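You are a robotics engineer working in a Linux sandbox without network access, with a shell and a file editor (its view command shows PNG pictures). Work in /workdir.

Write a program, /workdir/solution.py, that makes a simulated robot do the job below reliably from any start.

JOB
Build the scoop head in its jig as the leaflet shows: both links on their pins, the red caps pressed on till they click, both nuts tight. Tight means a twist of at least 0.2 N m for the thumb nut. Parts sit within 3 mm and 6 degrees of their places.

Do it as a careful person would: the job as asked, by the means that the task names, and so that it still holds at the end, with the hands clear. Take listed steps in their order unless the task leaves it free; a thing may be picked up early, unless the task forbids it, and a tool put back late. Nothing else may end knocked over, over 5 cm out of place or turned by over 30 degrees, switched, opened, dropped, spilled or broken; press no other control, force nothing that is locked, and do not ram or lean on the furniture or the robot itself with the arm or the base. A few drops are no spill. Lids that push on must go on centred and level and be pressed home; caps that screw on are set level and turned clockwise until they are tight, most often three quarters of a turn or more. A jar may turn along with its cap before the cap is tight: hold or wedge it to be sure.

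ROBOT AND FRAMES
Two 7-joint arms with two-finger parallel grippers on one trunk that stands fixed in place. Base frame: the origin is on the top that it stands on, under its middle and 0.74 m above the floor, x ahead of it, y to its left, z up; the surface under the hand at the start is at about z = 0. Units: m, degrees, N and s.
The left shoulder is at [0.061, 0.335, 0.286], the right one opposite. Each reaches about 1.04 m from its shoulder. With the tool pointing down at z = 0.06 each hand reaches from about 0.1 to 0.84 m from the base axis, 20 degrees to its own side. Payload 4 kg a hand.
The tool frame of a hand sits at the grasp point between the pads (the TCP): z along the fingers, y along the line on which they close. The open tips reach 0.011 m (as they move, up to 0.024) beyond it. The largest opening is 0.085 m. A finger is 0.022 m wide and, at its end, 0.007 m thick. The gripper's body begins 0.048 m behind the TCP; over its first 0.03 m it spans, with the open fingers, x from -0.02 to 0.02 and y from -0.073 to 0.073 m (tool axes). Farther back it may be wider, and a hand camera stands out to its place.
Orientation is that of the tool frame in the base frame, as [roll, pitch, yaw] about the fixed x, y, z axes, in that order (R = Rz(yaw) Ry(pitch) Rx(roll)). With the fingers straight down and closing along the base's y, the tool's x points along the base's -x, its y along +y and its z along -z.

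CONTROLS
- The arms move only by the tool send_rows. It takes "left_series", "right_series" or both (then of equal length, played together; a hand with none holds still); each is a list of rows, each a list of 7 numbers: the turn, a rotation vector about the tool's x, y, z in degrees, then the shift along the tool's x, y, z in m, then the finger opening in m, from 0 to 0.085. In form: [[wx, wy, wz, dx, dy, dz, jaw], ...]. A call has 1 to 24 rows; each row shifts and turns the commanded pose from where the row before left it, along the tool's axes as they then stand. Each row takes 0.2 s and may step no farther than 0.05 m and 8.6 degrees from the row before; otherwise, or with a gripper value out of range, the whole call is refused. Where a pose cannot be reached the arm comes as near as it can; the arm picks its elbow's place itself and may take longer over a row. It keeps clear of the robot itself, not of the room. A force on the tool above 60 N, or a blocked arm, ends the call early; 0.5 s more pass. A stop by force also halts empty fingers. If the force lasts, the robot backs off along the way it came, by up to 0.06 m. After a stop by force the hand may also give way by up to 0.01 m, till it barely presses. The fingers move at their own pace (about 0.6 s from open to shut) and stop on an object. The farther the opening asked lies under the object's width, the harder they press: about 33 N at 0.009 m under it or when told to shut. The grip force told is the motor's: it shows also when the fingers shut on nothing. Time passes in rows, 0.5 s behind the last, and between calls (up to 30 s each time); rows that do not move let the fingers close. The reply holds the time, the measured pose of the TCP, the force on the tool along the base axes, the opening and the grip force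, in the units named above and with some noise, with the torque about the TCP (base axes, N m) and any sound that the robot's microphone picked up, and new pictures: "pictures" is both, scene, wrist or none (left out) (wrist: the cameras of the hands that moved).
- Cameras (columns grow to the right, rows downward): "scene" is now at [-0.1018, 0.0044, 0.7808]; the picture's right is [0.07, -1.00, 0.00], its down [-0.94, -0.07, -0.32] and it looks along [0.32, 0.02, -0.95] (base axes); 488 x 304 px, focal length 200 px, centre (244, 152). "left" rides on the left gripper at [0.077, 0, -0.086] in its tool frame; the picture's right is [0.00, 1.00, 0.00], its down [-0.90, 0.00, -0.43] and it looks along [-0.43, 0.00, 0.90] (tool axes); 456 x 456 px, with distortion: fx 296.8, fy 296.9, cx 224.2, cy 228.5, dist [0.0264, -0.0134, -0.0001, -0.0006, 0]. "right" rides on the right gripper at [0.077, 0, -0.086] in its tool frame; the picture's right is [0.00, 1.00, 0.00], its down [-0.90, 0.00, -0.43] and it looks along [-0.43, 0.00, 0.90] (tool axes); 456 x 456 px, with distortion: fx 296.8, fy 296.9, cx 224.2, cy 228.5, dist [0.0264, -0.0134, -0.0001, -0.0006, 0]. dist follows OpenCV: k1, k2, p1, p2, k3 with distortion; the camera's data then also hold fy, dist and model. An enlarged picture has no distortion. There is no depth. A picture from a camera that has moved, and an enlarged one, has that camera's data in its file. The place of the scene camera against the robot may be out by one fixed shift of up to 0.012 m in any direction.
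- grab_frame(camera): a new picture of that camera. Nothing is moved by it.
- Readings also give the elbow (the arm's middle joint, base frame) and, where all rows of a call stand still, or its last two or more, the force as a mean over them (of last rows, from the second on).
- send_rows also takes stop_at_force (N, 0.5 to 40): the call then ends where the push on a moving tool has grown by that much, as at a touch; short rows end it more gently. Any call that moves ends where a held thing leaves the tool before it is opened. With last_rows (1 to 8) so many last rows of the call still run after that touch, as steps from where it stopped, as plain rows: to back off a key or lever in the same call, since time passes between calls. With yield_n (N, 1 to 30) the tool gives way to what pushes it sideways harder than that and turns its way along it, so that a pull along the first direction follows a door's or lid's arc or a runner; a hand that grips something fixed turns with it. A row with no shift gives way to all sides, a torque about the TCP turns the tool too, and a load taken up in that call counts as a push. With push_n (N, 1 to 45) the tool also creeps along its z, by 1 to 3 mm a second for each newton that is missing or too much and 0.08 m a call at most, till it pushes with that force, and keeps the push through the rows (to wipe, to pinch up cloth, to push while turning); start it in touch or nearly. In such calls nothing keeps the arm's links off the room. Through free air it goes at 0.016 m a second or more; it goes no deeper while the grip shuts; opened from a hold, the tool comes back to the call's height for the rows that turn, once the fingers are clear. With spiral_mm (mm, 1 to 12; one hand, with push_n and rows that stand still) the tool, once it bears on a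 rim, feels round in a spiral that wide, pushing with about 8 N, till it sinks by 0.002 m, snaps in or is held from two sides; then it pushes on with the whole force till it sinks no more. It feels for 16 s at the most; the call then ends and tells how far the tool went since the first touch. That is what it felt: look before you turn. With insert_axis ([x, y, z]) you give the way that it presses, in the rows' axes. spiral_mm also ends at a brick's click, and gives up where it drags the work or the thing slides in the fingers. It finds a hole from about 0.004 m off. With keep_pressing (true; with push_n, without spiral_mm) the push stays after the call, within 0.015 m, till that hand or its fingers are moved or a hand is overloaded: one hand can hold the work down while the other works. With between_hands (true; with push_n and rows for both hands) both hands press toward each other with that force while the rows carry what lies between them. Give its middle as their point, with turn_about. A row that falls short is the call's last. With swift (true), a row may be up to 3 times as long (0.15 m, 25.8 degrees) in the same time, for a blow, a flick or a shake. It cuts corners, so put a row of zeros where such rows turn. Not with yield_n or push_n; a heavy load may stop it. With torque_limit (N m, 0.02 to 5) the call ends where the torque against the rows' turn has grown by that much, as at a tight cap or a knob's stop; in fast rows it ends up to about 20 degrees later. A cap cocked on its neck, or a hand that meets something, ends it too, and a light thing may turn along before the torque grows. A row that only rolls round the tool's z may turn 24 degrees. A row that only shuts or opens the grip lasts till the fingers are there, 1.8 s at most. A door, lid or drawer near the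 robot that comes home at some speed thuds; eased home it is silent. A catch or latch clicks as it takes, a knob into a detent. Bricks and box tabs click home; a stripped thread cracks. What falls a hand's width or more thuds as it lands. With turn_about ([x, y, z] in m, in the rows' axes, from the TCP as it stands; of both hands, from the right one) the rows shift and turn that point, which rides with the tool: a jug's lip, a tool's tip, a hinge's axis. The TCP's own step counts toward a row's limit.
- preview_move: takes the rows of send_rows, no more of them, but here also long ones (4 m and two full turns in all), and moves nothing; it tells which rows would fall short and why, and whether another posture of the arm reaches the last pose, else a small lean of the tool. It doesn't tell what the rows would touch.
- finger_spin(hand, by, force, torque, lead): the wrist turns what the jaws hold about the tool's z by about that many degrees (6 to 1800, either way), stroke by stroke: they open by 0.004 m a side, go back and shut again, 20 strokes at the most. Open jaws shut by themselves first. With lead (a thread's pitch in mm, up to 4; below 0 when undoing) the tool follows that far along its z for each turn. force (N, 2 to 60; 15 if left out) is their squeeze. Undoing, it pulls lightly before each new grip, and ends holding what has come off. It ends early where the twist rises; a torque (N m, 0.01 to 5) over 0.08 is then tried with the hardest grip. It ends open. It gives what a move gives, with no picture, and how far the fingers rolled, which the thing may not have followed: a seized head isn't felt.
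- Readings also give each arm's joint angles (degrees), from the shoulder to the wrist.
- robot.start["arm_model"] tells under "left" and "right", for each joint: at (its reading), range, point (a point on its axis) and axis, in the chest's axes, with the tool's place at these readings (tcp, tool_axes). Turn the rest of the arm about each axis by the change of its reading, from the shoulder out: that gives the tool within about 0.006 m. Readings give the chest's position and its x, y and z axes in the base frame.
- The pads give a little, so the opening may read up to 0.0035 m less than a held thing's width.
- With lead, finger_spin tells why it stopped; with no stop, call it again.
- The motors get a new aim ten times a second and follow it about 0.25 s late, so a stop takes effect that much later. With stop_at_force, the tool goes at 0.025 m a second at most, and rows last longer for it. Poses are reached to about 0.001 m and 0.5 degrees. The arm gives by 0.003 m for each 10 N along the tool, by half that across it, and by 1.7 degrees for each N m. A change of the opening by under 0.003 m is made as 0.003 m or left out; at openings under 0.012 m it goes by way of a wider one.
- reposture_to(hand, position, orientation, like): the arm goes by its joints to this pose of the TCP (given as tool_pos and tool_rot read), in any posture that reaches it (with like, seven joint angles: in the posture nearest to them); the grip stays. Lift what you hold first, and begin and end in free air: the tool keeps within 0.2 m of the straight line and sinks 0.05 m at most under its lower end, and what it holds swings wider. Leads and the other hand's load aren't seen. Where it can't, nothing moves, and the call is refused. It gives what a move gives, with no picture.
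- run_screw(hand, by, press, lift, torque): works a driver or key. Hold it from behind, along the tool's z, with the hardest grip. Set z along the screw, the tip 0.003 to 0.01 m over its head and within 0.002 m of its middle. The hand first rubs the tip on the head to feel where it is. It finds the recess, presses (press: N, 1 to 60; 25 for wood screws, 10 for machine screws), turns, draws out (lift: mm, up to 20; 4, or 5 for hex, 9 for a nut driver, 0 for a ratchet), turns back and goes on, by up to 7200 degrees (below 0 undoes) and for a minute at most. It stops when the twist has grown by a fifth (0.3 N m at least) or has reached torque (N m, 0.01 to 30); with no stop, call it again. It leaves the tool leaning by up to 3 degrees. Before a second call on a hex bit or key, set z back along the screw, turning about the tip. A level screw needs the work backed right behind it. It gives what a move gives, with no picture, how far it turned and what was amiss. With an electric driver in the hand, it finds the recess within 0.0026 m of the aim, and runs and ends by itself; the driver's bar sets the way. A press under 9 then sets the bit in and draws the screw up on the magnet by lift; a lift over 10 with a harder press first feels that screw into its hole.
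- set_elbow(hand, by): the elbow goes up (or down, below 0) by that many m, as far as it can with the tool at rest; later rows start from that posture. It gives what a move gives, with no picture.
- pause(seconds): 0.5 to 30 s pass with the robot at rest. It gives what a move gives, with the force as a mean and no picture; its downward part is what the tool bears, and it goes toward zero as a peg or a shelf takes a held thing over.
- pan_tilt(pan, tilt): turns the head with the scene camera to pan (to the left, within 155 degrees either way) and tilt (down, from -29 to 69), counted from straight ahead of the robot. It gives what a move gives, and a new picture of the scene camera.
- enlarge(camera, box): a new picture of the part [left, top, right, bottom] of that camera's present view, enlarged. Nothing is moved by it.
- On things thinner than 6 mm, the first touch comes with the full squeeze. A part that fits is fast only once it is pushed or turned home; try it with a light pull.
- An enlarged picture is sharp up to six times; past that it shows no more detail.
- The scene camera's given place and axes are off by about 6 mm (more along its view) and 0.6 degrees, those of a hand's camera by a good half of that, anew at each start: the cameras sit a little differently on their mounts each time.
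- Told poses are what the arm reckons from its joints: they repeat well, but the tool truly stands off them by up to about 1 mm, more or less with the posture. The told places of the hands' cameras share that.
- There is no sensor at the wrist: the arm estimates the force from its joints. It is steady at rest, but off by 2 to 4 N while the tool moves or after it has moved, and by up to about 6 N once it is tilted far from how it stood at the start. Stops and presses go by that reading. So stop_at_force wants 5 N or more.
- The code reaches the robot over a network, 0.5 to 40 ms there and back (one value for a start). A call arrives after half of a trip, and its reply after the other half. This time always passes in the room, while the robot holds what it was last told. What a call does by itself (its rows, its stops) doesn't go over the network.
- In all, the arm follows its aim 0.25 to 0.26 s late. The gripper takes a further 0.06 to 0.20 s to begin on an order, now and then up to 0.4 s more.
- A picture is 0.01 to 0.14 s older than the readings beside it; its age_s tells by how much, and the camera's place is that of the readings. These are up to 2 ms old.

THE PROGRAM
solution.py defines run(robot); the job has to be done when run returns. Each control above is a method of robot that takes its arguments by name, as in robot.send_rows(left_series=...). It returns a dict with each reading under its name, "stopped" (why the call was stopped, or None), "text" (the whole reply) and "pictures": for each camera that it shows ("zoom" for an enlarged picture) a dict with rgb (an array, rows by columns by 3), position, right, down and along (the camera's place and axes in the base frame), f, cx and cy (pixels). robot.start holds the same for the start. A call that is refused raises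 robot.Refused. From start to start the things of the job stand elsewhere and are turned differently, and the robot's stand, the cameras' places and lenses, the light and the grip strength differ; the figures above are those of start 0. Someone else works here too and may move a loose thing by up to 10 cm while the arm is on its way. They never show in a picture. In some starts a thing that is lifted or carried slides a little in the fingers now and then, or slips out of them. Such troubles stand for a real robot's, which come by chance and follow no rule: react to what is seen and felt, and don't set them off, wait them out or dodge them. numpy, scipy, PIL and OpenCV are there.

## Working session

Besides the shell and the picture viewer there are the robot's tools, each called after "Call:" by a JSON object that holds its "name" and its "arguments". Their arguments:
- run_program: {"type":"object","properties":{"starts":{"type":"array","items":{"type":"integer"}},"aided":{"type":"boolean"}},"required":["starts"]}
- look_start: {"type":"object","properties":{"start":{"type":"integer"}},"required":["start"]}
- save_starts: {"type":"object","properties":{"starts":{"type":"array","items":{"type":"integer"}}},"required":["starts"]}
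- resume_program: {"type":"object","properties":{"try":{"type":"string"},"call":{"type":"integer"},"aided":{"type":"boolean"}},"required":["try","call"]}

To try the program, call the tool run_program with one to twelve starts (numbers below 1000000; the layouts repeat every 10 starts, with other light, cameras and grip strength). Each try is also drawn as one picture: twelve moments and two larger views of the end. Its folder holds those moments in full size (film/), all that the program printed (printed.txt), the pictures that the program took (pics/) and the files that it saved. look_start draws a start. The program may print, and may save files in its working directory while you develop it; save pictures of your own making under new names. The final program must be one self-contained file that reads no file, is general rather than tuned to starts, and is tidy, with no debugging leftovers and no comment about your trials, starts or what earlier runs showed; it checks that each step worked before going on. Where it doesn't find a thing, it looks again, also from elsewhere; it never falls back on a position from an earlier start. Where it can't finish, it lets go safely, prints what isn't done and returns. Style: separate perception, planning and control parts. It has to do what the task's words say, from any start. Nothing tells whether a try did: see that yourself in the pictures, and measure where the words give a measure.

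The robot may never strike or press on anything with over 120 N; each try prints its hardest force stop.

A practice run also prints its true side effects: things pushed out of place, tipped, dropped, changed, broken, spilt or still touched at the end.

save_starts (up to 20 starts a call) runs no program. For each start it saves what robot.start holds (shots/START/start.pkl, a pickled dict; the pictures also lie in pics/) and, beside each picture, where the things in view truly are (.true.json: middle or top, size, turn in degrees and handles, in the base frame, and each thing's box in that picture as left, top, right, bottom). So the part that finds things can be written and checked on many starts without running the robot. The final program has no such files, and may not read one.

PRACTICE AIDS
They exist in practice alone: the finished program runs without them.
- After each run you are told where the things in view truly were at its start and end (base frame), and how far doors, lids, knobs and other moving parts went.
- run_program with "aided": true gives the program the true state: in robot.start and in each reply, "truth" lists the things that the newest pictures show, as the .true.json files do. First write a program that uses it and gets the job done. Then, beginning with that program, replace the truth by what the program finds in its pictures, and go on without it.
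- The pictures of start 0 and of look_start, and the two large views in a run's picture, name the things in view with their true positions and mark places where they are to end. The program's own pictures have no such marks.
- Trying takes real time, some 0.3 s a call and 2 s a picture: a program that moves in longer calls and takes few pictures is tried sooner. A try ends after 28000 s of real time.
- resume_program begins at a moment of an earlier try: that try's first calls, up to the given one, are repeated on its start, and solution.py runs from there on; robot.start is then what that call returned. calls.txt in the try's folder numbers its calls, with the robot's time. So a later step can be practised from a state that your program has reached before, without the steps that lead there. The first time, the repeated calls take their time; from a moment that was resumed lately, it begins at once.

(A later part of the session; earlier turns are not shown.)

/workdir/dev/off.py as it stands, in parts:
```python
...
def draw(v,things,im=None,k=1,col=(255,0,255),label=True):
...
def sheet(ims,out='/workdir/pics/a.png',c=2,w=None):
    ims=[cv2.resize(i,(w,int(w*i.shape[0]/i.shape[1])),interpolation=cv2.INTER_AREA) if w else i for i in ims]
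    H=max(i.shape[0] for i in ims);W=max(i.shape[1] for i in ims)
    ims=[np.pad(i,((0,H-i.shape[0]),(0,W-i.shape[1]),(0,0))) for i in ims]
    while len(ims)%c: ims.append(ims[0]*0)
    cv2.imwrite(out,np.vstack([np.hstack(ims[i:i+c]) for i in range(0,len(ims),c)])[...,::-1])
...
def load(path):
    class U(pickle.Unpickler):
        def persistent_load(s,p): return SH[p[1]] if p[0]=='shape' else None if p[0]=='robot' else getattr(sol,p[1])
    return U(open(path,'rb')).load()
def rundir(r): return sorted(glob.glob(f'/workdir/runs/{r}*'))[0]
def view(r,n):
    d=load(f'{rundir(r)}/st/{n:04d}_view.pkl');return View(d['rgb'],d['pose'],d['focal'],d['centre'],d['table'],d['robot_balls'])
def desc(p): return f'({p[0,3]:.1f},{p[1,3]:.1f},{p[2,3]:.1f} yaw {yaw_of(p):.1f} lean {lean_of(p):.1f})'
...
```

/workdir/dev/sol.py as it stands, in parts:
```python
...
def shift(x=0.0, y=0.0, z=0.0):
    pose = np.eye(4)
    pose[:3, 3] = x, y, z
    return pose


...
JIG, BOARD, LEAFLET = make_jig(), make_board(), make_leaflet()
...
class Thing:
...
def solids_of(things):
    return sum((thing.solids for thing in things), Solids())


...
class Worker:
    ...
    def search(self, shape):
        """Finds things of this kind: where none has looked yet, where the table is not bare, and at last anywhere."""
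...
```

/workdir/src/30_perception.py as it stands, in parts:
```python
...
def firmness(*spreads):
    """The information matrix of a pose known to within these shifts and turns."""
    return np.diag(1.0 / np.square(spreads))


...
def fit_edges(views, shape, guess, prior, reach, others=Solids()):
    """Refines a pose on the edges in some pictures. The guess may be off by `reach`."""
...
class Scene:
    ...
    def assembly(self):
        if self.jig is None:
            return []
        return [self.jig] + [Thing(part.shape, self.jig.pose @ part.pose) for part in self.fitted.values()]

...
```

```bash
cd /workdir; cat dev/hook.py 2>/dev/null | head -220; ls dev; grep -n "calib" runs/047_start100/log.txt | head
```

```text
# ---------------- dev hook ----------------
import pickle, os, time, traceback, json, io, functools
np.set_printoptions(precision=2,suppress=True,linewidth=220,legacy='1.25')
CFG=json.load(open('/workdir/dev/cfg.json'))
_G=globals(); _T0=time.time(); _LOG=open('log.txt','w'); _N=[0]; _LAST={}; _SHOTS=[]; _TRUE={}
def log(*a): print(f'[{_N[0]} {time.time()-_T0:.0f}s t={_LAST.get("time",0):.0f}]',*a,file=_LOG,flush=True)
class Proxy:
    def __init__(s,r): s.__dict__['r']=r
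    def __getattr__(s,n):
        f=getattr(s.r,n)
        if n in('start','Refused'): return f
        def g(**k):
            _N[0]+=1
            try: r=f(**k)
            except Exception as e:
                log('  REFUSED',n,e); raise
            if 'time' in r: _LAST.update(r)
            tr=r.get('truth') or []
            if isinstance(tr,dict): tr=[t for k in tr.values() if isinstance(k,list) for t in k]
            for t in tr:
                if 'centre' not in t: continue
                c=np.array(t['centre'])*1000; old=_TRUE.setdefault(t['name'],[])
                if c[2]<90 and not any(math.dist(o[0],c)<4 and abs(o[1]-t.get('tilt',0))<8 for o in old):
                    old.append((c,t.get('tilt',0))); log('  TRUE',t['name'],c.round(1),'tilt',t.get('tilt'))
            if n not in('enlarge','grab_frame'):
                h='left' if 'left_series' in k or k.get('hand')=='left' else 'right'
                o={a:b for a,b in k.items() if a not in('left_series','right_series','hand','position','orientation','like')}
                rows=k.get(h+'_series')
                if 'tq' in _LAST:
                    _LAST['tq'].append((r[h+'_torque'][2],round(r[h+'_width']*1000,1),round(r[h+'_gripper_force']))); return r
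                extra=[l for l in r['text'].split('\n') if l.strip() and not l.startswith(('time','left_','right_','chest','head pan'))]
                log('  .',n,h[0],len(rows) if rows else '',o or '',np.array(r[h+'_tool_pos'])*1000,np.array(r[h+'_tool_rot']),'w',round(r[h+'_width']*1000,1),'F',np.array(r[h+'_force']),'|',' '.join(extra)[:400])
            return r
        return g
_SH={s.name:s for s in [JIG,BOARD,LEAFLET,*PARTS_LIST]}
class _P(pickle.Pickler):
    def persistent_id(s,o):
        if isinstance(o,Shape): return ('shape',o.name)
        if isinstance(o,Proxy): return ('robot','')
        if isinstance(o,type) and _G.get(o.__name__) is o and o.__module__==Job.__module__: return ('cls',o.__name__)
def _load(path,robot):
    class U(pickle.Unpickler):
        def persistent_load(s,p): return _SH[p[1]] if p[0]=='shape' else robot if p[0]=='robot' else _G[p[1]]
    return U(open(path,'rb')).load()
def save(name,obj): 
    os.makedirs('st',exist_ok=True); _P(open(f'st/{_N[0]:04d}_{name.replace(" ","_")}.pkl','wb')).dump(obj)
def desc(p): return f'({p[0,3]:.1f},{p[1,3]:.1f},{p[2,3]:.1f} yaw {yaw_of(p):.1f} lean {lean_of(p):.1f})'
def overlay(v,things,name):
    k=1.5 if len(v.rgb)<600 else 1
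    im=cv2.resize(v.rgb,None,fx=k,fy=k,interpolation=cv2.INTER_CUBIC);im=(255*(im/255.)**.7).astype(np.uint8)
    for t in things:
        eye=carry(inv(t.pose),v.eye);e=t.shape.edges_from(eye);e=e[~t.shape.solids.grown(-.15).hide(eye,e[:,:3])]
        P=carry(t.pose,e[:,:3]);P=P[~balls_hide(v.robot_balls,v.eye,P)]
        for u in v.project(P):
            if abs(u).max()<4000: cv2.circle(im,(int(((u[0]+.5)*k-.5)*16),int(((u[1]+.5)*k-.5)*16)),16,(255,0,255),-1,cv2.LINE_AA,4)
    os.makedirs('ov',exist_ok=True); cv2.imwrite(f'ov/{v.n:04d}_{name.replace(" ","_")}.png',im[...,::-1])
_vinit=View.__init__
def _vi(s,*a):
    _vinit(s,*a); s.n=_N[0]
    if CFG.get('views',1): save('view',dict(s.__dict__))
View.__init__=_vi
_fit=fit_edges; _QUIET=[0]
def fit_edges(views,shape,guess,prior,reach,others=Solids()):
    f=_fit(views,shape,guess,prior,reach,others)
    if not _QUIET[0]:
        log('    fit',shape.name,[v.n for v in views],desc(f.pose),'d',to_step(inv(guess)@f.pose),'sup',round(f.support,2))
        for v in views[-1:]: overlay(v,[Thing(shape,f.pose)],shape.name)
        if CFG.get('views',1): save('fit_'+shape.name,([v.n for v in views],shape,guess,prior,reach,others.pieces,f.pose))
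    return f
_upd=Scene.update
def _u(s,v):
    _QUIET[0]+=1; t=time.time(); _upd(s,v); _QUIET[0]-=1
    log('  update',round(time.time()-t,1),'s','; '.join(f'{t.shape.name} {t.centre[0]:.0f},{t.centre[1]:.0f},{t.pose[2,3]:.0f}' for t in s.loose)); overlay(v,s.loose+s.assembly(),'scene')
Scene.update=_u
def trace(cls,name,show=lambda r:''):
    f=getattr(cls,name)
    @functools.wraps(f)
    def g(s,*a,**k):
        t=time.time(); log(name,*[getattr(x,'name',None) or (desc(x) if isinstance(x,np.ndarray) and x.shape==(4,4) else '') for x in a])
        try: r=f(s,*a,**k)
        except (Trouble,GiveUp) as e:
            if not getattr(e,'logged',0): log('  !!',type(e).__name__,e); e.logged=1
            raise
        x=show(r)
        if x: log(f'  {name} ->',x,f'{time.time()-t:.1f}s')
        return r
    setattr(cls,name,g)
def dplan(r):
    h,p=r; return f'{h.name} {p.part.shape.name} at {desc(p.part.pose)} grasp {desc(p.grasp)} open {p.opening} merit {p.merit:.0f} direct {p.direct} onward {p.onward is not None} rest {lean_of(p.hold.rest):.0f} goal {desc(p.goal)}'
for n in CFG.get('trace',[]):
    if hasattr(Job,n): trace(Job,n,dplan if n=='choose' else lambda r:str(r) if isinstance(r,(bool,float,np.floating)) else '')
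_cal=calibrate
def calibrate(m,s):
    r=_cal(m,s); log('  calib',*([to_step(inv(m)@r[0]),desc(r[1]),[to_step(inv(r[1])@t@r[0]@inv(t@m)@f.pose) for t,f in s]] if r else ['FAILED'])); return r
def quiet(name,show):
    f=_G[name]
    def g(*a,**k):
        _QUIET[0]+=1
        try: r=f(*a,**k)
        finally: _QUIET[0]-=1
        if not _QUIET[0]:
            views,shape,guess=show(*a)
            log('    '+name,shape.name,[v.n for v in views],desc(r.pose),'d',to_step(inv(guess)@r.pose),'sup',round(r.support,2)); overlay(views[0],[Thing(shape,r.pose)],shape.name)
            if CFG.get('views',1): save(name+'_'+shape.name,([v.n for v in views],shape,guess,r.pose))
        return r
    _G[name]=g
quiet('fit_loose',lambda vs,p,o:(vs,p.shape,p.pose))
quiet('fit_fallen',lambda vs,sh,m,*a:(vs[::-1],sh,shift(*m)))
_sus=Scene.suspects
def _s(s,v,sh):
    _QUIET[0]+=1; t=time.time(); r=_sus(s,v,sh); _QUIET[0]-=1
    log('  suspects',v.n,round(time.time()-t,1),'s',[f'{t.centre.round()} {lean_of(t.pose):.0f}' for t in r]); overlay(v,r,'suspects'); return r
Scene.suspects=_s
_fly=Hand.fly; _RNG=np.random.default_rng(); _DROP={}
def _fl(s,route,room):
    if s.held and route and CFG.get('drop') and _LAST.get('step') not in _DROP:
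        _DROP[_LAST['step']]=d=(_RNG.random()*100<CFG['drop']) if not CFG.get('only') else any(x in _LAST['step'] for x in CFG['only'].split(','))
        if d:
            P=[p for leg in route for p in leg]; k=int(_RNG.integers(len(P)))+1
            for i in range(0,k,14): s.follow(P[i:min(k,i+14)])
            log('=== INJECT DROP',s.held.shape.name,desc(s.tool))
            s.set_opening(min(85,s.hold.width+14)); s.set_opening(0); s.check_load()
    return _fly(s,route,room)
Hand.fly=_fl
quiet('fit_held',lambda v,h,t:([v],h.shape,t@h.pose))
quiet('best_fit',lambda vs,sh,gs,*a:(vs,sh,gs[0]))
_do=Job.do
class Halt(BaseException): pass
def _d(s,step):
    save('job_'+step.name,s); log('=== STEP',step.name); _LAST['step']=step.name
    if step.name==CFG.get('stop'): raise Halt
    try: return _do(s,step)
    except (Trouble,GiveUp) as e:
        if not getattr(e,'logged',0): log('  !!',type(e).__name__,e)
        raise
    except Exception:
        log('  !! CRASH',traceback.format_exc()); raise
Job.do=_d
_fin=Job.put_in
def _f(s,hand,step,seat):
    save('held_'+step.name,(s,hand,step.name,seat))
    if step.name==CFG.get('hold'): raise Halt
    return _fin(s,hand,step,seat)
Job.put_in=_f
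_wr=Hand.wring
def _w(s,t):
    _LAST['tq']=[]; r=_wr(s,t); log('  WRING',round(r,2),_LAST.pop('tq')); return r
Hand.wring=_w
_tidy=Hand.tidy_posture
def _t(s,room):
    p=s.model.posture(s.tool)
    if 0: log('    drift',np.round(s.joints-p),'q',np.round(s.joints),'elbow',round(math.dist(s.elbow,s.model.frames(p)[0])))
    return _tidy(s,room)
Hand.tidy_posture=_t
def run(robot):
    robot=Proxy(robot)
    try:
        if CFG.get('resume'):
            _N[0]=int(os.path.basename(CFG['resume'])[:4]); job=_load(CFG['resume'],robot)
            if isinstance(job,tuple):
                job,hand,name,seat=job; step=[x for x in leaflet_steps() if x.name==name][0]
                _G.update(hand=hand,step=step,seat=seat)
                if not CFG.get('exec'):
                    try: job.put_in(hand,step,seat)
                    except Trouble: job.recover()
        else: job=Job(robot)
        if CFG.get('exec'): exec(open(CFG['exec']).read(),{**_G,'job':job,'robot':robot})
        else: job.run()
    except Halt: print('halt')
    except Exception:
        log(traceback.format_exc()); print(traceback.format_exc()[-500:])
    print('calls',_N[0],'real',round(time.time()-_T0),'sim',_LAST.get('time'))
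_e.py
_l.py
_t.py
_v.py
ar.sh
base.py
build.py
cache_0.pkl
cache_1.pkl
cache_10.pkl
cache_11.pkl
cache_12.pkl
cache_13.pkl
cache_14.pkl
cache_15.pkl
cache_16.pkl
cache_17.pkl
cache_18.pkl
cache_19.pkl
cache_2.pkl
cache_20.pkl
cache_21.pkl
cache_22.pkl
cache_23.pkl
cache_24.pkl
cache_25.pkl
cache_26.pkl
cache_27.pkl
cache_28.pkl
cache_29.pkl
cache_3.pkl
cache_30.pkl
cache_31.pkl
cache_32.pkl
cache_33.pkl
cache_34.pkl
cache_35.pkl
cache_36.pkl
cache_37.pkl
cache_5.pkl
cache_6.pkl
cache_7.pkl
cache_8.pkl
cache_9.pkl
cfg.json
cfg.py
checks.py
colstat.py
dbg.py
drops.py
dry.py
dry_scenes.pkl
ed.py
exams.py
fp.pkl
fp.py
fp2.py
heldbench.pkl
heldbench.py
heldset.py
hook.py
jigbench.py
jigfit.pkl
jigfit2.pkl
lg.sh
links.py
m_jig.py
m_jig2.py
m_parts.py
m_parts2.py
meas.py
mont.py
o.pkl
o.txt
o2.txt
off.py
scenes.pkl
settle.py
sheet.py
sliderbench.pkl
sliderbench.py
sliderx.py
slides.py
sol.py
src_024
src_025
src_025b
src_028
src_029
src_036
src_037
src_045
src_mid
t1.py
t3.sh
t_drop.py
t_plan.py
t_scene.py
t_sus.py
t_take.py
top.py
tri.py
unused.py
x1.py
x2.py
8:[16 12s t=0] calibrate left
30:[35 54s t=40]   calib [-2.58  0.09  1.6  -0.01 -0.13 -0.27] (227.0,74.7,-0.1 yaw -90.2 lean 0.1) [array([ 0.12, -0.09, -0.43,  0.01,  0.04,  0.  ]), array([-0.17,  0.17,  0.27, -0.04, -0.02,  0.02]), array([ 0.  ,  0.06,  0.42,  0.12,  0.04, -0.01]), array([-0.12, -0.  , -0.27, -0.21, -0.1 , -0.  ])]
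81:[67 103s t=78] calibrate left
136:[100 153s t=117] calibrate left
183:[127 197s t=148] calibrate right
202:[143 223s t=175]   calib [-0.36  6.23  1.45  0.01  0.06 -0.06] (227.7,72.1,0.2 yaw -90.2 lean 0.0) [array([1.34, 0.51, 1.06, 0.13, 0.05, 0.06]), array([ 0.02, -1.91, -0.31, -0.03, -0.17, -0.04]), array([-0.13, -0.23, -0.1 ,  0.03,  0.02,  0.01]), array([-0.66,  0.94, -0.09, -0.05, -0.02, -0.03])]
227:[155 242s t=193] calibrate right
273:[184 291s t=228] calibrate right
326:[246 357s t=266] calibrate left
344:[260 385s t=288] calibrate right
```

```bash
cd /workdir; sed -n 183,203p runs/047_start100/log.txt | cut -c1-260; echo; for d in runs/04[67]_start*; do grep -h "  calib " $d/log.txt | python3 -c "
import sys,re
import numpy as np
for l in sys.stdin:
    if 'FAILED' in l: print('$d FAILED'); continue
    m=re.search(r'calib \[(.*?)\]',l); x=[float(v) for v in m.group(1).split()]
    res=[np.linalg.norm([float(v) for v in a.split(',')][:3]) for a in re.findall(r'array\(\[(.*?)\]\)',l)]
    print('$d'[5:],x,np.round(res,2), re.search(r'\((.*?)\)',l).group(1))
"; done
```

```text
[127 197s t=148] calibrate right
[127 197s t=148] make_way left 
[128 201s t=153]   . send_rows l 14  [367.9 585.9 341.2] [180.    0.1 -49.9] w 17.7 F [-0.8  3.7  0. ] | left joints allow a turn about the tool's z of: [140.0, -270.0]
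[128 201s t=153]   make_way -> True 4.3s
[129 204s t=156]   . send_rows r 9  [ 435.3 -121.4  266.4] [-180.     0.1   33.2] w 85.2 F [ 2.3  0.8 -1.8] | right joints allow a turn about the tool's z of: [240.0, -180.0]
[130 206s t=159]   . send_rows r 8  [197.3 105.  200.2] [-179.9    0.    -0.1] w 85.2 F [ 1.2  2.6 -0.8] | right joints allow a turn about the tool's z of: [140.0, -310.0]
[131 207s t=160]   . pause r  {'seconds': 0.5} [197.3 105.  200.2] [-179.9    0.    -0.1] w 85.2 F [ 1.1  2.6 -0.8] | 
[132 208s t=160]     best_fit jig [132] (234.4,70.6,-0.1 yaw -90.2 lean 0.2) d [-2.42  0.88 -0.08  0.17  0.06  0.19] sup 0.74
[133 211s t=163]   . send_rows r 9  [250.2  38.4 173. ] [-161.9   -3.9   62.8] w 85.2 F [ 2.   2.9 -0.6] | right joints allow a turn about the tool's z of: [250.0, -230.0]
[134 213s t=166]   . send_rows r 8  [291.5  -6.1 150.1] [179.7 -34.9 120.3] w 85.2 F [ 1.4  1.9 -0.8] | right joints allow a turn about the tool's z of: [320.0, -160.0]
[135 215s t=168]   . reposture_to r   [291.8  -6.3 149.9] [179.6 -35.1 120.5] w 85.2 F [ 2.   2.3 -2.4] | 
[136 216s t=169]   . pause r  {'seconds': 0.5} [291.8  -6.4 149.6] [179.7 -35.1 120.5] w 85.2 F [ 1.9  2.2 -2.6] | 
[137 217s t=169]     best_fit jig [137] (222.9,77.2,2.4 yaw -90.3 lean 0.2) d [ -6.6  -11.49   2.52  -0.21  -0.29  -0.06] sup 0.89
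[138 218s t=171]   . send_rows r 9  [258.6 106.1 200.8] [179.9   0.  179.9] w 85.2 F [ 1.   2.1 -1.3] | right joints allow a turn about the tool's z of: [320.0, -110.0]
[139 219s t=172]   . pause r  {'seconds': 0.5} [257.7 106.2 200.6] [180.    0.  179.8] w 85.2 F [ 1.2  2.4 -1.1] | 
[140 220s t=172]     best_fit jig [140] (221.2,72.4,-1.2 yaw -90.3 lean 0.1) d [ 4.83 -1.68 -3.64  0.12  0.2   0.02] sup 0.94
[141 221s t=174]   . send_rows r 4  [254.3 120.3 199.7] [-179.9    0.  -149.9] w 85.2 F [ 1.5  0.7 -1.1] | right joints allow a turn about the tool's z of: [340.0, -80.0]
[142 222s t=175]   . pause r  {'seconds': 0.5} [254.8 120.2 200.4] [-180.     0.  -150.1] w 85.2 F [ 0.8  1.2 -1.7] | 
[143 223s t=175]     best_fit jig [143] (223.1,69.8,-1.2 yaw -90.3 lean 0.1) d [ 2.61  1.93  0.01 -0.06 -0.03 -0.04] sup 0.93
[143 223s t=175]   calib [-0.36  6.23  1.45  0.01  0.06 -0.06] (227.7,72.1,0.2 yaw -90.2 lean 0.0) [array([1.34, 0.51, 1.06, 0.13, 0.05, 0.06]), array([ 0.02, -1.91, -0.31, -0.03, -0.17, -0.04]), array([-0.13, -0.23, -0.1 ,  0.03,  0.02,  0.01]), array([-0.66,
[143 223s t=175] look_at_part right 

046_start90 [-0.41, -2.24, 7.25, 0.11, -0.01, 0.55] [0.37 0.15 0.25 0.28] 227.1,75.3,0.1 yaw -89.9 lean 0.1
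046_start90 [1.34, -2.21, -3.16, 0.18, 0.12, -0.05] [0.8  0.33 0.66 0.63] 227.5,75.4,-0.3 yaw -89.9 lean 0.0
046_start91 [1.13, 2.34, 4.4, 0.18, -0.07, 0.12] [0.38 0.53 0.27 0.39] 226.8,-225.0,-0.2 yaw -90.1 lean 0.1
046_start91 [2.2, -0.12, -0.25, 0.08, 0.1, 0.17] [0.25 0.2  0.16 0.4 ] 226.7,-225.4,0.2 yaw -90.2 lean 0.0
046_start92 [1.59, -0.84, -3.78, 0.01, 0.16, 0.19] [0.45 0.16 0.2  0.27] 213.4,104.4,0.1 yaw -134.9 lean 0.0
046_start92 [1.85, 1.57, -4.67, 0.32, 0.35, 0.02] [0.13 0.58 0.42 0.36] 213.7,104.7,-0.1 yaw -134.9 lean 0.0
046_start93 [-1.24, -0.69, -2.94, -0.02, -0.01, -0.01] [0.25 0.17 0.17 0.35] 425.0,-72.5,-0.2 yaw 0.0 lean 0.0
046_start93 [1.87, 1.33, -5.01, -0.19, -0.05, 0.03] [0.38 0.19 0.05 0.15] 424.9,-73.4,0.0 yaw 0.1 lean 0.1
046_start94 [1.06, -1.02, -5.38, -0.15, 0.22, -0.03] [0.33 0.45 0.44 0.29] 226.4,-125.5,0.3 yaw -90.1 lean 0.1
046_start94 [-0.18, -1.67, 0.36, 0.35, -0.06, 0.09] [0.25 0.58 0.2  0.52] 227.4,-125.4,-0.2 yaw -90.1 lean 0.1
046_start95 [-0.95, 2.52, -3.81, 0.49, -0.12, -0.03] [0.37 0.9  0.48 0.38] 226.9,-224.8,-0.4 yaw -90.5 lean 0.1
046_start95 [0.17, 1.77, -1.46, -0.3, 0.44, 0.08] [0.14 0.16 0.46 0.44] 226.5,-224.8,0.0 yaw -90.1 lean 0.1
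046_start96 [1.87, -3.21, 3.73, -0.16, 0.21, -0.0] [0.31 0.12 0.23 0.32] 319.4,-210.8,0.4 yaw -44.9 lean 0.1
046_start96 [-5.85, 0.85, -3.15, 0.04, -0.15, 0.37] [0.55 0.48 0.38 0.56] 319.3,-211.4,0.9 yaw -44.9 lean 0.1
046_start97 [3.29, 1.33, -0.13, 0.52, -0.1, 0.1] [0.35 0.51 0.19 0.22] 226.9,-225.4,-0.4 yaw -90.2 lean 0.1
046_start97 [3.71, -1.62, 2.8, 0.16, 0.12, 0.27] [0.34 0.08 0.12 0.46] 226.6,-225.3,0.0 yaw -90.1 lean 0.1
046_start98 [2.28, 0.37, -3.07, 0.11, -0.14, 0.11] [0.41 0.22 0.29 0.44] 227.2,-125.3,-0.2 yaw -90.0 lean 0.0
046_start98 [0.36, 1.15, -1.74, 0.11, 0.23, -0.13] [0.45 0.49 0.37 0.71] 227.3,-125.3,-0.2 yaw -90.2 lean 0.1
046_start99 [-0.14, 1.59, -3.51, -0.33, 0.09, -0.26] [0.35 0.38 0.33 0.43] 226.2,74.3,-0.5 yaw -90.1 lean 0.1
046_start99 [-1.21, -2.27, -3.87, 0.13, -0.19, 0.03] [0.7  0.5  0.43 0.31] 226.8,74.8,-0.3 yaw -90.1 lean 0.0
047_start100 [-2.58, 0.09, 1.6, -0.01, -0.13, -0.27] [0.46 0.36 0.42 0.3 ] 227.0,74.7,-0.1 yaw -90.2 lean 0.1
047_start100 [-0.36, 6.23, 1.45, 0.01, 0.06, -0.06] [1.78 1.94 0.28 1.15] 227.7,72.1,0.2 yaw -90.2 lean 0.0
047_start101 [0.35, 0.86, -2.33, -0.45, -0.32, -0.01] [0.31 0.32 0.23 0.37] 227.0,-224.7,-0.0 yaw -89.9 lean 0.1
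047_start101 [0.17, -0.04, 7.27, 0.19, 0.35, 0.12] [0.26 0.23 0.69 0.7 ] 228.1,-224.2,0.3 yaw -89.8 lean 0.1
047_start102 [2.11, 3.04, 3.5, 0.27, 0.0, 0.01] [0.43 0.25 0.23 0.32] 213.7,104.7,-0.2 yaw -135.0 lean 0.1
047_start102 [-3.13, 0.51, -0.73, -0.18, 0.04, 0.04] [0.29 0.7  0.43 0.52] 214.0,104.4,-0.5 yaw -134.9 lean 0.0
047_start103 [-1.76, -0.43, 4.96, 0.07, 0.15, -0.02] [0.25 0.35 0.19 0.18] 425.3,-73.3,0.2 yaw -0.1 lean 0.0
047_start103 [-0.18, 3.18, 4.36, -0.17, -0.15, -0.2] [0.49 0.42 0.23 0.2 ] 425.4,-71.9,0.4 yaw -0.1 lean 0.0
047_start104 [-0.58, -0.22, 3.61, -0.09, -0.09, 0.12] [0.32 0.24 0.3  0.27] 227.2,-125.6,0.1 yaw -89.9 lean 0.1
047_start104 [-4.14, -1.81, 8.8, 0.19, 0.3, -0.21] [0.43 0.57 0.26 0.36] 227.2,-125.5,0.1 yaw -90.0 lean 0.1
047_start105 [0.18, 1.71, -2.09, 0.02, -0.04, -0.15] [0.27 0.52 0.36 0.5 ] 227.0,-226.1,-0.1 yaw -90.2 lean 0.1
047_start105 [-2.04, 1.43, -2.99, -0.44, 0.24, 0.21] [0.41 0.14 0.63 0.58] 226.7,-225.6,0.8 yaw -90.2 lean 0.1
047_start106 [0.81, 1.73, -0.54, 0.22, -0.23, -0.07] [0.33 0.5  0.28 0.32] 319.3,-210.6,0.0 yaw -45.2 lean 0.0
047_start106 [1.46, -1.02, -2.29, 0.4, 0.45, 0.07] [0.13 0.23 0.36 0.67] 319.5,-210.7,-0.0 yaw -45.1 lean 0.0
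047_start107 [1.25, -0.27, 2.69, -0.13, 0.17, 0.11] [0.11 0.44 0.09 0.32] 226.8,-225.3,0.3 yaw -90.1 lean 0.1
047_start107 [-1.72, -0.51, -1.0, 0.03, 0.3, 0.02] [0.2  0.18 0.26 0.58] 226.8,-226.0,-0.2 yaw -90.2 lean 0.0
047_start108 [2.0, -2.9, -7.55, 0.18, 0.21, 0.12] [0.57 0.28 0.24 0.28] 227.4,-125.1,-0.2 yaw -90.0 lean 0.0
047_start108 [0.51, 0.56, -0.91, 0.14, 0.01, 0.11] [0.48 0.48 0.2  0.48] 227.4,-125.2,-0.4 yaw -89.6 lean 0.1
047_start109 [0.35, 1.2, 0.9, 0.24, -0.34, -0.12] [0.19 0.48 0.14 0.32] 226.9,74.9,0.2 yaw -90.1 lean 0.0
047_start109 [-1.5, -2.56, 3.05, -0.31, 0.04, 0.09] [0.68 0.55 0.33 0.2 ] 227.4,74.8,-0.1 yaw -90.2 lean 0.1
```

```bash
cd /workdir; sed -n 1,215p src/30_perception.py; cat dev/off.py; ls runs/047_start100/st | sed -n 1,5p; ls runs/047_start100/st | grep -E "^01[34]"
```

```text
# =============================================================================
# Perception
# =============================================================================

TABLE_TINT = np.array([0.71, 0.87, 1.0], np.float32)


def table_colour(rgb):
    """The colour of the blue table top, which serves as the camera's white balance."""
    pixels = rgb[::4, ::4].reshape(-1, 3).astype(np.float32) + 1
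    pixels = pixels[pixels[:, 2] > 0.6 * np.median(pixels[:, 2])]
    blueness = np.log(pixels[:, 2] / pixels[:, 0])
    return np.median(pixels[abs(blueness - np.percentile(blueness, 93)) < 0.1], axis=0)


def colour_flags(rgb, table):
    """For each pixel, the colours that it may be, as bits."""
    image = cv2.GaussianBlur(rgb.astype(np.float32), (0, 0), 0.7) * (TABLE_TINT / table)
    r, g, b = cv2.split(image + np.float32(0.01))
    most, least = np.maximum(np.maximum(r, g), b), np.minimum(np.minimum(r, g), b)
    bluish = (b > 1.19 * r) & (b < 1.85 * r) & (b > 1.03 * g) & (g > 1.05 * r)

    def spread(values):
        small = cv2.resize(values.astype(np.float32), (32, 32), interpolation=cv2.INTER_AREA)
        return cv2.resize(cv2.GaussianBlur(small, (0, 0), 2), rgb.shape[1::-1])

    sample = bluish & (b > 0.4)
    level = most * (spread(sample) + 0.02) / (spread(sample * b) + 0.02)
    warmth, hue = (r - b) / r, (g - b) / np.maximum(r - b, 1e-3)
    neutral = most - least < 0.17 * most + 0.01
    blue, green = bluish & (level > 0.42), (g > 1.2 * np.maximum(r, b)) & (level > 0.15)
    lit = level > 0.13
    tests = {
        BLUE: blue, NOT_BLUE: ~blue, GREEN: green,
        NEUTRAL: neutral, PALE: neutral & (level > 0.75), WHITE: neutral & (level > 1.1),
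        DARK: (level < 0.42) & (most - least < 0.13) | neutral & (level < 0.66),
        RED: lit & (g < 0.6 * r) & (warmth > 0.4) & (hue < 0.17),
        ORANGE: lit & (warmth > 0.5) & (hue >= 0.17) & (hue < 0.47),
        YELLOW: lit & (hue < 1.2) & (warmth > 0.36) & (hue > np.maximum(0.5, 0.86 - 0.45 * warmth)),
        WOOD: (level > 0.3) & (warmth > 0.22) & (warmth < 0.68) & (hue > 0.4) & (hue < 0.72),
    }
    flags = np.zeros(rgb.shape[:2], np.uint16)
    for flag, test in tests.items():
        flags |= test * np.uint16(flag)
    return flags


def without_lines(mask, width):
    """The mask, less all that is thinner than this many pixels."""
    brush = cv2.getStructuringElement(cv2.MORPH_ELLIPSE, (int(width) | 1,) * 2)
    return cv2.morphologyEx(mask.astype(np.uint8), cv2.MORPH_OPEN, brush)


class View:
    """A picture without distortion, the camera's pose and the robot's parts in front of it."""

    def __init__(self, rgb, pose, focal, centre, table, robot_balls):
        self.rgb, self.pose, self.focal, self.centre = rgb, pose, focal, np.asarray(centre, float)
        self.table, self.size = table, np.array(rgb.shape[1::-1])
        self.robot_balls = robot_balls[carry(inv(pose), robot_balls[:, :3])[:, 2] > 0]
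        self.robot_balls = self.robot_balls[np.linalg.norm(self.robot_balls[:, :3] - self.eye, axis=1)
                                            > self.robot_balls[:, 3] + 1]

    @property
    def eye(self):
        return self.pose[:3, 3]

    def project(self, points):
        seen = (points - self.eye) @ self.pose[:3, :3]
        return self.centre + self.focal * seen[..., :2] / np.maximum(seen[..., 2:], 1.0)

    def ground(self, pixels, z=0.0):
        """Where the rays through these pixels meet the level z."""
        rays = at_height((np.atleast_2d(pixels) - self.centre) / self.focal, 1) @ self.pose[:3, :3].T
        return self.eye + rays * (z - self.eye[2]) / np.minimum(rays[:, 2:], -1e-3)

    def scale(self, point):
        """Pixels for each millimetre at that point."""
        return self.focal / max(1.0, (point - self.eye) @ self.pose[:3, 2])

    def contains(self, pixels, border=0):
        return ((pixels >= border) & (pixels <= self.size - 1 - border)).all(-1)

    @cached_property
    def flags(self):
        return self.colours.copy()

    @cached_property
    def colours(self):
        flags = colour_flags(self.rgb, self.table)
        ring = circle(0, 0, 1, 10)
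        for *middle, radius in self.robot_balls:
            ray = middle - self.eye
            distance = np.linalg.norm(ray)
            if ray @ self.pose[:3, 2] > max(1.2 * radius, 0.3 * distance):
                across = np.linalg.svd(ray[None])[2][1:]
                self._block(flags, middle + ring @ across * radius / math.sqrt(1 - (radius / distance) ** 2))
        return flags

    def _block(self, flags, points):
        pixels = np.clip(self.project(points), -2e4, 2e4)
        cv2.fillConvexPoly(flags, cv2.convexHull(np.round(pixels).astype(np.int32)), BLOCKED)

    def blank_out(self, thing, margin):
        """Leaves a known thing out of the search for others."""
        outward = np.sign(thing.shape.corners - thing.shape.centre)
        points = carry(thing.pose, thing.shape.corners + margin * outward)
        points = points[(points - self.eye) @ self.pose[:3, 2] > 5]
        if len(points) > 2:
            self._block(self.flags, points)

    def flags_at(self, points, flags=None):
        pixels = self.project(points)
        u, v = np.moveaxis(np.clip(np.round(pixels), 0, self.size - 1).astype(int), -1, 0)
        return np.where(self.contains(pixels), (self.flags if flags is None else flags)[v, u], BLOCKED)

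    def blobs(self, paint, z, thinnest=0.0):
        """The middle, at height z, and the area of each patch of a colour."""
        mask = without_lines(self.flags & paint > 0, thinnest * self.scale(self.ground(self.size / 2)[0]))
        _, _, stats, middles = cv2.connectedComponentsWithStats(mask)
        big = np.flatnonzero(stats[1:, cv2.CC_STAT_AREA] >= 10) + 1
        return [(point, area / self.scale(point) ** 2) for point, area
                in zip(self.ground(middles[big], z), stats[big, cv2.CC_STAT_AREA])]


# ---- finding things by their colours ----------------------------------------

def colour_scores(view, shape, poses):
    """How well the shape's colours agree with the picture at each pose, from 0 to 1."""
    points = shape.marks @ poses[:, :3, :3].transpose(0, 2, 1) + poses[:, None, :3, 3]
    flags = view.flags_at(points)
    return np.where(flags == BLOCKED, 0.5, flags & shape.mark_paints > 0).mean(1)


def search_colours(view, shape, anchor, span, rest=np.eye(4)):
    """The pose, resting like `rest` with the anchor near that point, whose colours agree best."""
    offset = carry(rest, shape.anchor)[:2]
    upright = lean_of(rest) < 1
    period = shape.symmetry if upright else 360
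    step, turn_step = shape.grain, min(20.0, math.degrees(1.5 * shape.grain / shape.radius))

    def best_of(middle, reach, step, yaws):
        ticks = np.arange(-round(reach / step), round(reach / step) + 1) * step
        places = middle + np.array(list(itertools.product(ticks, ticks)))
        found = []
        for yaw in yaws:
            poses = np.tile(turn(2, yaw) @ shift(*-offset) @ rest, (len(places), 1, 1))
            poses[:, :2, 3] += places
            scores = colour_scores(view, shape, poses)
            place = places[scores >= scores.max() - 1e-9].mean(0)
            found.append((scores.max(), yaw, place))
        return max(found, key=lambda item: item[0])

    _, yaw, place = best_of(anchor[:2], span, step, np.arange(0, period or 1, turn_step))
    guesses = [yaw, yaw + 180] if period == 360 else [yaw]
    nudges = np.array([0, -1, 1, -2, 2, -3, 3] if period else [0]) * turn_step / 3
    _, yaw, place = max((best_of(place, step * 4 / 3, step / 3, guess + nudges) for guess in guesses),
                        key=lambda item: item[0])
    return flat(*place, 0, yaw) @ shift(*-offset) @ rest


def colour_match(view, thing):
    """The share of a thing that is in view, and how surely that share shows it."""
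    shape = thing.shape
    flags = view.flags_at(carry(thing.pose, shape.marks))
    seen = flags != BLOCKED
    if not seen.any():
        return 0.0, 0.0
    inside = (flags & shape.mark_paints > 0)[seen].mean()
    hull = cv2.convexHull(carry(thing.pose, shape.corners)[:, :2].astype(np.float32))[:, 0]
    outward = hull - hull.mean(0)
    outward *= (3 + shape.grain) / np.hypot(*outward.T)[:, None]
    around = at_height(hull + outward, thing.centre[2])
    around = np.r_[around, (around + np.roll(around, 1, 0)) / 2]
    flags = view.flags_at(around[~thing.solids.grown(2).hide(view.eye, around)])
    spill = (flags & CLUES[shape][0] > 0).mean() if len(flags) else 0.0
    return float(seen.mean()), float(inside - max(0.0, spill - 0.25))


# ---- measuring things by their edges ----------------------------------------

@dataclass
class Fit:
    pose: np.ndarray
    information: np.ndarray     # what the pictures alone tell of a step in the thing's frame
    support: float              # the share of the expected edges that were found
    shown: float = 0.0          # the share of the edges that nothing hides


def firmness(*spreads):
    """The information matrix of a pose known to within these shifts and turns."""
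    return np.diag(1.0 / np.square(spreads))


def seek_edges(view, pixels, normals, reach):
    """For each pixel the offset along its normal of the likeliest edge, and its contrast."""
    step = max(0.5, reach / 10)
    ticks = np.arange(-round(reach / step) - 2, round(reach / step) + 3) * step
    low = np.clip(pixels.min(0) - 2 * reach - 6, 0, view.size - 2).astype(int)
    high = np.clip(pixels.max(0) + 2 * reach + 6, 0, view.size).astype(int)
    image = np.sqrt(view.rgb[low[1]:high[1], low[0]:high[0]].astype(np.float32) + 8) * 16
    image = cv2.GaussianBlur(image, (0, 0), max(0.7, 0.9 * step))
    tangents = normals[:, ::-1] * (-1, 1)
    profiles = 0
    for aside in (-3 * step, 0, 3 * step):
        spots = ((pixels - low + aside * tangents)[:, None] + ticks[:, None] * normals[:, None]).astype(np.float32)
        profiles += cv2.remap(image, spots, None, cv2.INTER_CUBIC, borderMode=cv2.BORDER_REPLICATE) / 3
    slopes = np.linalg.norm(profiles[:, 2:] - profiles[:, :-2], axis=2)
    before, here, after = slopes[:, :-2], slopes[:, 1:-1], slopes[:, 2:]
    merit = ((here >= before) & (here > after)) * here * np.exp(-0.5 * (ticks[2:-2] / (0.6 * reach)) ** 2)
    best = np.arange(len(pixels)), merit.argmax(1)
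    bend = np.minimum(before[best] - 2 * here[best] + after[best], -1e-6)
    offsets = ticks[2:-2][best[1]] + step * np.clip(0.5 * (before[best] - after[best]) / bend, -1, 1)
    return offsets, here[best] * (merit[best] > 0)

"""offline helpers"""
import pickle,sys,time,numpy as np,cv2
sys.path.insert(0,'/workdir/dev')
from sol import *
np.set_printoptions(precision=1,suppress=True,linewidth=200,legacy='1.25')
def tool_of(r,h):
    T=shift(*np.array(r[h+'_tool_pos'])*1000);T[:3,:3]=Rotation.from_euler('xyz',r[h+'_tool_rot'],degrees=True).as_matrix();return T
def cam_of(p):
    T=shift(*np.array(p['position'])*1000);U,_,V=np.linalg.svd(np.array([p['right'],p['down'],p['along']]).T);T[:3,:3]=U@V;return T
ARMS={h:ArmModel(h,(60,y,286)) for h,y in(('left',330),('right',-330))}
def robot_balls(st):
    b=[MAST]
    for h,a in ARMS.items():
        T=tool_of(st,h);b+=[a.column,a.limb_balls(T,np.array(st[h+'_elbow'])*1000),carry_balls(T,hand_balls(st[h+'_width']*1000))]
    return np.concatenate(b)
def mosaic(s):
    st,t=pickle.load(open(f'/workdir/runs/011_start{s}/tiles.pkl','rb'))
    im=np.vstack([np.hstack([z['rgb'] for z in t[4*r:4*r+4]]) for r in range(4)])
    return st,View(im,cam_of(t[0]),t[0]['f'],(t[0]['cx']-.5,t[0]['cy']-.5),table_colour(im),robot_balls(st)+(0,0,0,8))
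PAL=[(BLUE,(60,90,140)),(NEUTRAL,(130,130,130)),(WOOD,(170,130,80)),(PALE,(230,230,230)),(DARK,(20,20,20)),(GREEN,(0,200,0)),(ORANGE,(255,120,0)),(RED,(255,0,0)),(YELLOW,(255,255,0)),(BLOCKED,(90,0,90))]
def flagpic(v):
    o=np.zeros(v.rgb.shape,np.uint8);o[:]=(0,255,255)
    for f,c in PAL:o[v.flags&f>0]=c
    return o
def draw(v,things,im=None,k=1,col=(255,0,255),label=True):
    if im is None:
        im=cv2.resize(v.rgb,None,fx=k,fy=k,interpolation=cv2.INTER_CUBIC);im=(255*(im/255.)**.7).astype(np.uint8)
    for t in things:
        eye=carry(inv(t.pose),v.eye);e=t.shape.edges_from(eye);e=e[~t.shape.solids.grown(-.15).hide(eye,e[:,:3])]
        for u in v.project(carry(t.pose,e[:,:3])):
            if abs(u).max()<4000: cv2.circle(im,(int(((u[0]+.5)*k-.5)*16),int(((u[1]+.5)*k-.5)*16)),16,col,-1,cv2.LINE_AA,4)
        u=v.project(t.centre)*k
        if label and abs(u).max()<4000: cv2.putText(im,t.shape.name,(int(u[0])+12,int(u[1])-12),0,.5,(255,255,0),1)
    return im
def sheet(ims,out='/workdir/pics/a.png',c=2,w=None):
    ims=[cv2.resize(i,(w,int(w*i.shape[0]/i.shape[1])),interpolation=cv2.INTER_AREA) if w else i for i in ims]
    H=max(i.shape[0] for i in ims);W=max(i.shape[1] for i in ims)
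    ims=[np.pad(i,((0,H-i.shape[0]),(0,W-i.shape[1]),(0,0))) for i in ims]
    while len(ims)%c: ims.append(ims[0]*0)
    cv2.imwrite(out,np.vstack([np.hstack(ims[i:i+c]) for i in range(0,len(ims),c)])[...,::-1])
import sol,glob,os
SH={s.name:s for s in [JIG,BOARD,LEAFLET,*PARTS_LIST]}
def load(path):
    class U(pickle.Unpickler):
        def persistent_load(s,p): return SH[p[1]] if p[0]=='shape' else None if p[0]=='robot' else getattr(sol,p[1])
    return U(open(path,'rb')).load()
def rundir(r): return sorted(glob.glob(f'/workdir/runs/{r}*'))[0]
def view(r,n):
    d=load(f'{rundir(r)}/st/{n:04d}_view.pkl');return View(d['rgb'],d['pose'],d['focal'],d['centre'],d['table'],d['robot_balls'])
def desc(p): return f'({p[0,3]:.1f},{p[1,3]:.1f},{p[2,3]:.1f} yaw {yaw_of(p):.1f} lean {lean_of(p):.1f})'
def crop(v,p,half,size=400,gamma=.7):
    p=np.array(p,float);u=v.project(p);s=v.scale(p)*half;k=size/2/s
    im=cv2.warpAffine(v.rgb,np.array([[k,0,size/2-u[0]*k],[0,k,size/2-u[1]*k]]),(size,size),flags=cv2.INTER_CUBIC)
    return (255*(im/255.)**gamma).astype(np.uint8)
def views_of(r): return [int(os.path.basename(f)[:4]) for f in sorted(glob.glob(rundir(r)+'/st/*_view.pkl'))]
def seen_in(r,p,first=0,last=9999,least=0):
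    out=[]
    for n in views_of(r):
        if first<=n<=last:
            v=view(r,n);p=np.array(p,float)
            if v.contains(v.project(p),15) and v.scale(p)>least and not balls_hide(v.robot_balls,v.eye,p[None])[0]: out.append((n,v))
    return out
def tag(im,t): return cv2.putText(np.ascontiguousarray(im),str(t),(4,16),0,.55,(0,255,0),1)
0016_fit_leaflet.pkl
0016_job_left_jaw.pkl
0016_view.pkl
0023_best_fit_jig.pkl
0023_view.pkl
0132_best_fit_jig.pkl
0132_view.pkl
0137_best_fit_jig.pkl
0137_view.pkl
0140_best_fit_jig.pkl
0140_view.pkl
0143_best_fit_jig.pkl
0143_view.pkl
0148_view.pkl
0149_fit_loose_bush.pkl
0149_view.pkl
```

```bash
cd /workdir; sed -n 215,275p src/30_perception.py; python3 dev/build.py; cd dev; cat > _t.py <<'E'
from off import *
np.set_printoptions(precision=2)
r='047_start100'
job=load(sorted(glob.glob(rundir(r)+'/st/*_job_front_bush.pkl'))[0])
hand=job.rig.hands[1]; sc=job.scene
print(desc(sc.jig.pose))
vs=[view(r,n) for n in (132,137,140,143)]
others=solids_of(sc.assembly()[1:])
v=vs[0]
for dx in (-8,-4,0,4,8):
  for dy in (-8,-4,0,4,8):
    f=fit_edges([v],JIG,shift(dx,dy)@sc.jig.pose,firmness(8,8,8,1,1,3),8,others); print(dx,dy,desc(f.pose),round(f.support,2))
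ims=[draw(v,[Thing(JIG,load(rundir(r)+'/st/0132_best_fit_jig.pkl')[3])],label=False)]
sheet(ims,c=1)
E
python3 _t.py
```

```text
def match_edges(view, shape, pose, reach, others):
    """Pairs the shape's visible edge samples with edges of the picture; None if too few are visible."""
    eye = carry(inv(pose), view.eye)
    edges = shape.edges_from(eye)
    edges = edges[~shape.solids.grown(-0.15).hide(eye, edges[:, :3])]
    points = carry(pose, edges[:, :3])
    pixels = view.project(points)
    scale = view.scale(carry(pose, shape.centre))
    along = (view.project(points + 0.1 * edges[:, 3:6] @ pose[:3, :3].T) - pixels) / 0.1
    length = np.hypot(*along.T)
    keep = view.contains(pixels, 4) & (length > 0.2 * scale)
    keep[keep] = ~(others.hide(view.eye, points[keep]) | balls_hide(view.robot_balls, view.eye, points[keep]))
    if keep.sum() < 6:
        return None
    normals = along[keep][:, ::-1] * (-1, 1) / length[keep, None]
    window = max(1.5, reach * scale)
    offsets, contrast = seek_edges(view, pixels[keep], normals, window)
    weights = edges[keep, 6] * np.minimum(length[keep] / scale, 1)
    trust = np.clip((contrast - 2) / 8, 0, 1)
    return dict(view=view, points=edges[keep, :3], normals=normals, weights=weights, trust=trust, scale=scale,
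                targets=pixels[keep] + offsets[:, None] * normals, window=window,
                shown=keep.sum() / (length > 0.2 * scale).sum())


def edge_errors(match, pose):
    """The pixel errors of matched edges, and how they change with a step in the thing's frame."""
    view, normals = match["view"], match["normals"]
    relative = inv(view.pose) @ pose
    seen = carry(relative, match["points"])
    flat_seen = seen[:, :2] / seen[:, 2:]
    errors = ((view.centre + view.focal * flat_seen - match["targets"]) * normals).sum(1)
    pull = (np.c_[normals, -(normals * flat_seen).sum(1)] * view.focal / seen[:, 2:]) @ relative[:3, :3]
    return errors, np.c_[pull, np.radians(np.cross(match["points"], pull))]


def shows_hole(view, pose):
    """Whether a cap's hole shows where its dome should be; either way up, its outline is much the same."""
    rings = view.project(carry(pose, np.array([at_height(circle(0, 0, radius, 12), 12) for radius in (2, 4.4)])))
    inner, outer = cv2.remap(view.rgb, rings.astype(np.float32), None, cv2.INTER_LINEAR).sum(2)
    return np.mean(inner < 0.72 * outer) > 0.7


def fit_edges(views, shape, guess, prior, reach, others=Solids()):
    """Refines a pose on the edges in some pictures. The guess may be off by `reach`."""
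    pose, information, support = guess, np.zeros((6, 6)), 0.0
    others = others.grown(0.3)
    for window in (reach, reach / 2, max(reach / 4, 0.6), 0.6):
        matches = [match for view in views if (match := match_edges(view, shape, pose, window, others))]
        if not matches:
            return Fit(guess, np.zeros((6, 6)), 0.0)
        for _ in range(4):
            information, gradient, found, expected = np.zeros((6, 6)), np.zeros(6), 0.0, 0.0
            for match in matches:
                errors, slopes = edge_errors(match, pose)
                noise = math.hypot(0.4, shape.roughness * match["scale"])
                agreement = match["trust"] / (1 + (errors / max(noise, match["window"] / 4)) ** 2)
                weights = match["weights"] * agreement / noise ** 2 * min(1.0, 30 / match["weights"].sum())
                information += slopes.T @ (slopes * weights[:, None])
                gradient += slopes.T @ (errors * weights)
(227.1,74.4,-0.2 yaw -90.3 lean 0.0)
-8 -8 (215.1,67.4,-6.3 yaw -90.9 lean 0.8) 0.33
-8 -4 (218.4,74.9,0.8 yaw -90.7 lean 1.1) 0.32
-8 0 (218.2,76.6,-0.1 yaw -90.6 lean 1.1) 0.31
-8 4 (218.2,77.2,0.1 yaw -90.3 lean 0.5) 0.35
-8 8 (217.7,78.1,-0.4 yaw -90.4 lean 0.9) 0.34
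-4 -8 (223.5,66.6,-6.3 yaw -91.0 lean 1.4) 0.37
-4 -4 (224.4,76.3,-2.0 yaw -91.3 lean 2.8) 0.4
-4 0 (225.2,77.4,-2.0 yaw -90.7 lean 2.0) 0.44
-4 4 (225.3,77.3,-1.4 yaw -90.5 lean 0.9) 0.41
-4 8 (224.7,78.1,-1.6 yaw -90.7 lean 1.6) 0.42
0 -8 (226.4,67.7,-5.2 yaw -89.5 lean 0.2) 0.39
0 -4 (228.2,76.3,-0.5 yaw -89.7 lean 0.5) 0.42
0 0 (228.4,76.8,0.6 yaw -89.6 lean 1.0) 0.49
0 4 (228.0,76.9,0.3 yaw -89.8 lean 1.0) 0.51
0 8 (227.8,78.1,-2.2 yaw -89.4 lean 1.0) 0.44
4 -8 (234.4,67.6,-0.3 yaw -90.2 lean 0.3) 0.71
4 -4 (234.4,77.2,-0.0 yaw -90.2 lean 0.3) 0.92
4 0 (234.4,77.2,0.0 yaw -90.2 lean 0.3) 0.92
4 4 (234.4,77.2,0.0 yaw -90.2 lean 0.3) 0.92
4 8 (234.4,77.2,0.0 yaw -90.2 lean 0.3) 0.91
8 -8 (234.4,67.5,-0.2 yaw -90.2 lean 0.3) 0.71
8 -4 (234.4,76.4,-0.9 yaw -90.2 lean 0.6) 0.81
8 0 (234.4,77.2,0.0 yaw -90.2 lean 0.3) 0.92
8 4 (234.4,77.2,0.0 yaw -90.2 lean 0.3) 0.92
8 8 (234.4,77.2,0.1 yaw -90.2 lean 0.3) 0.92
```

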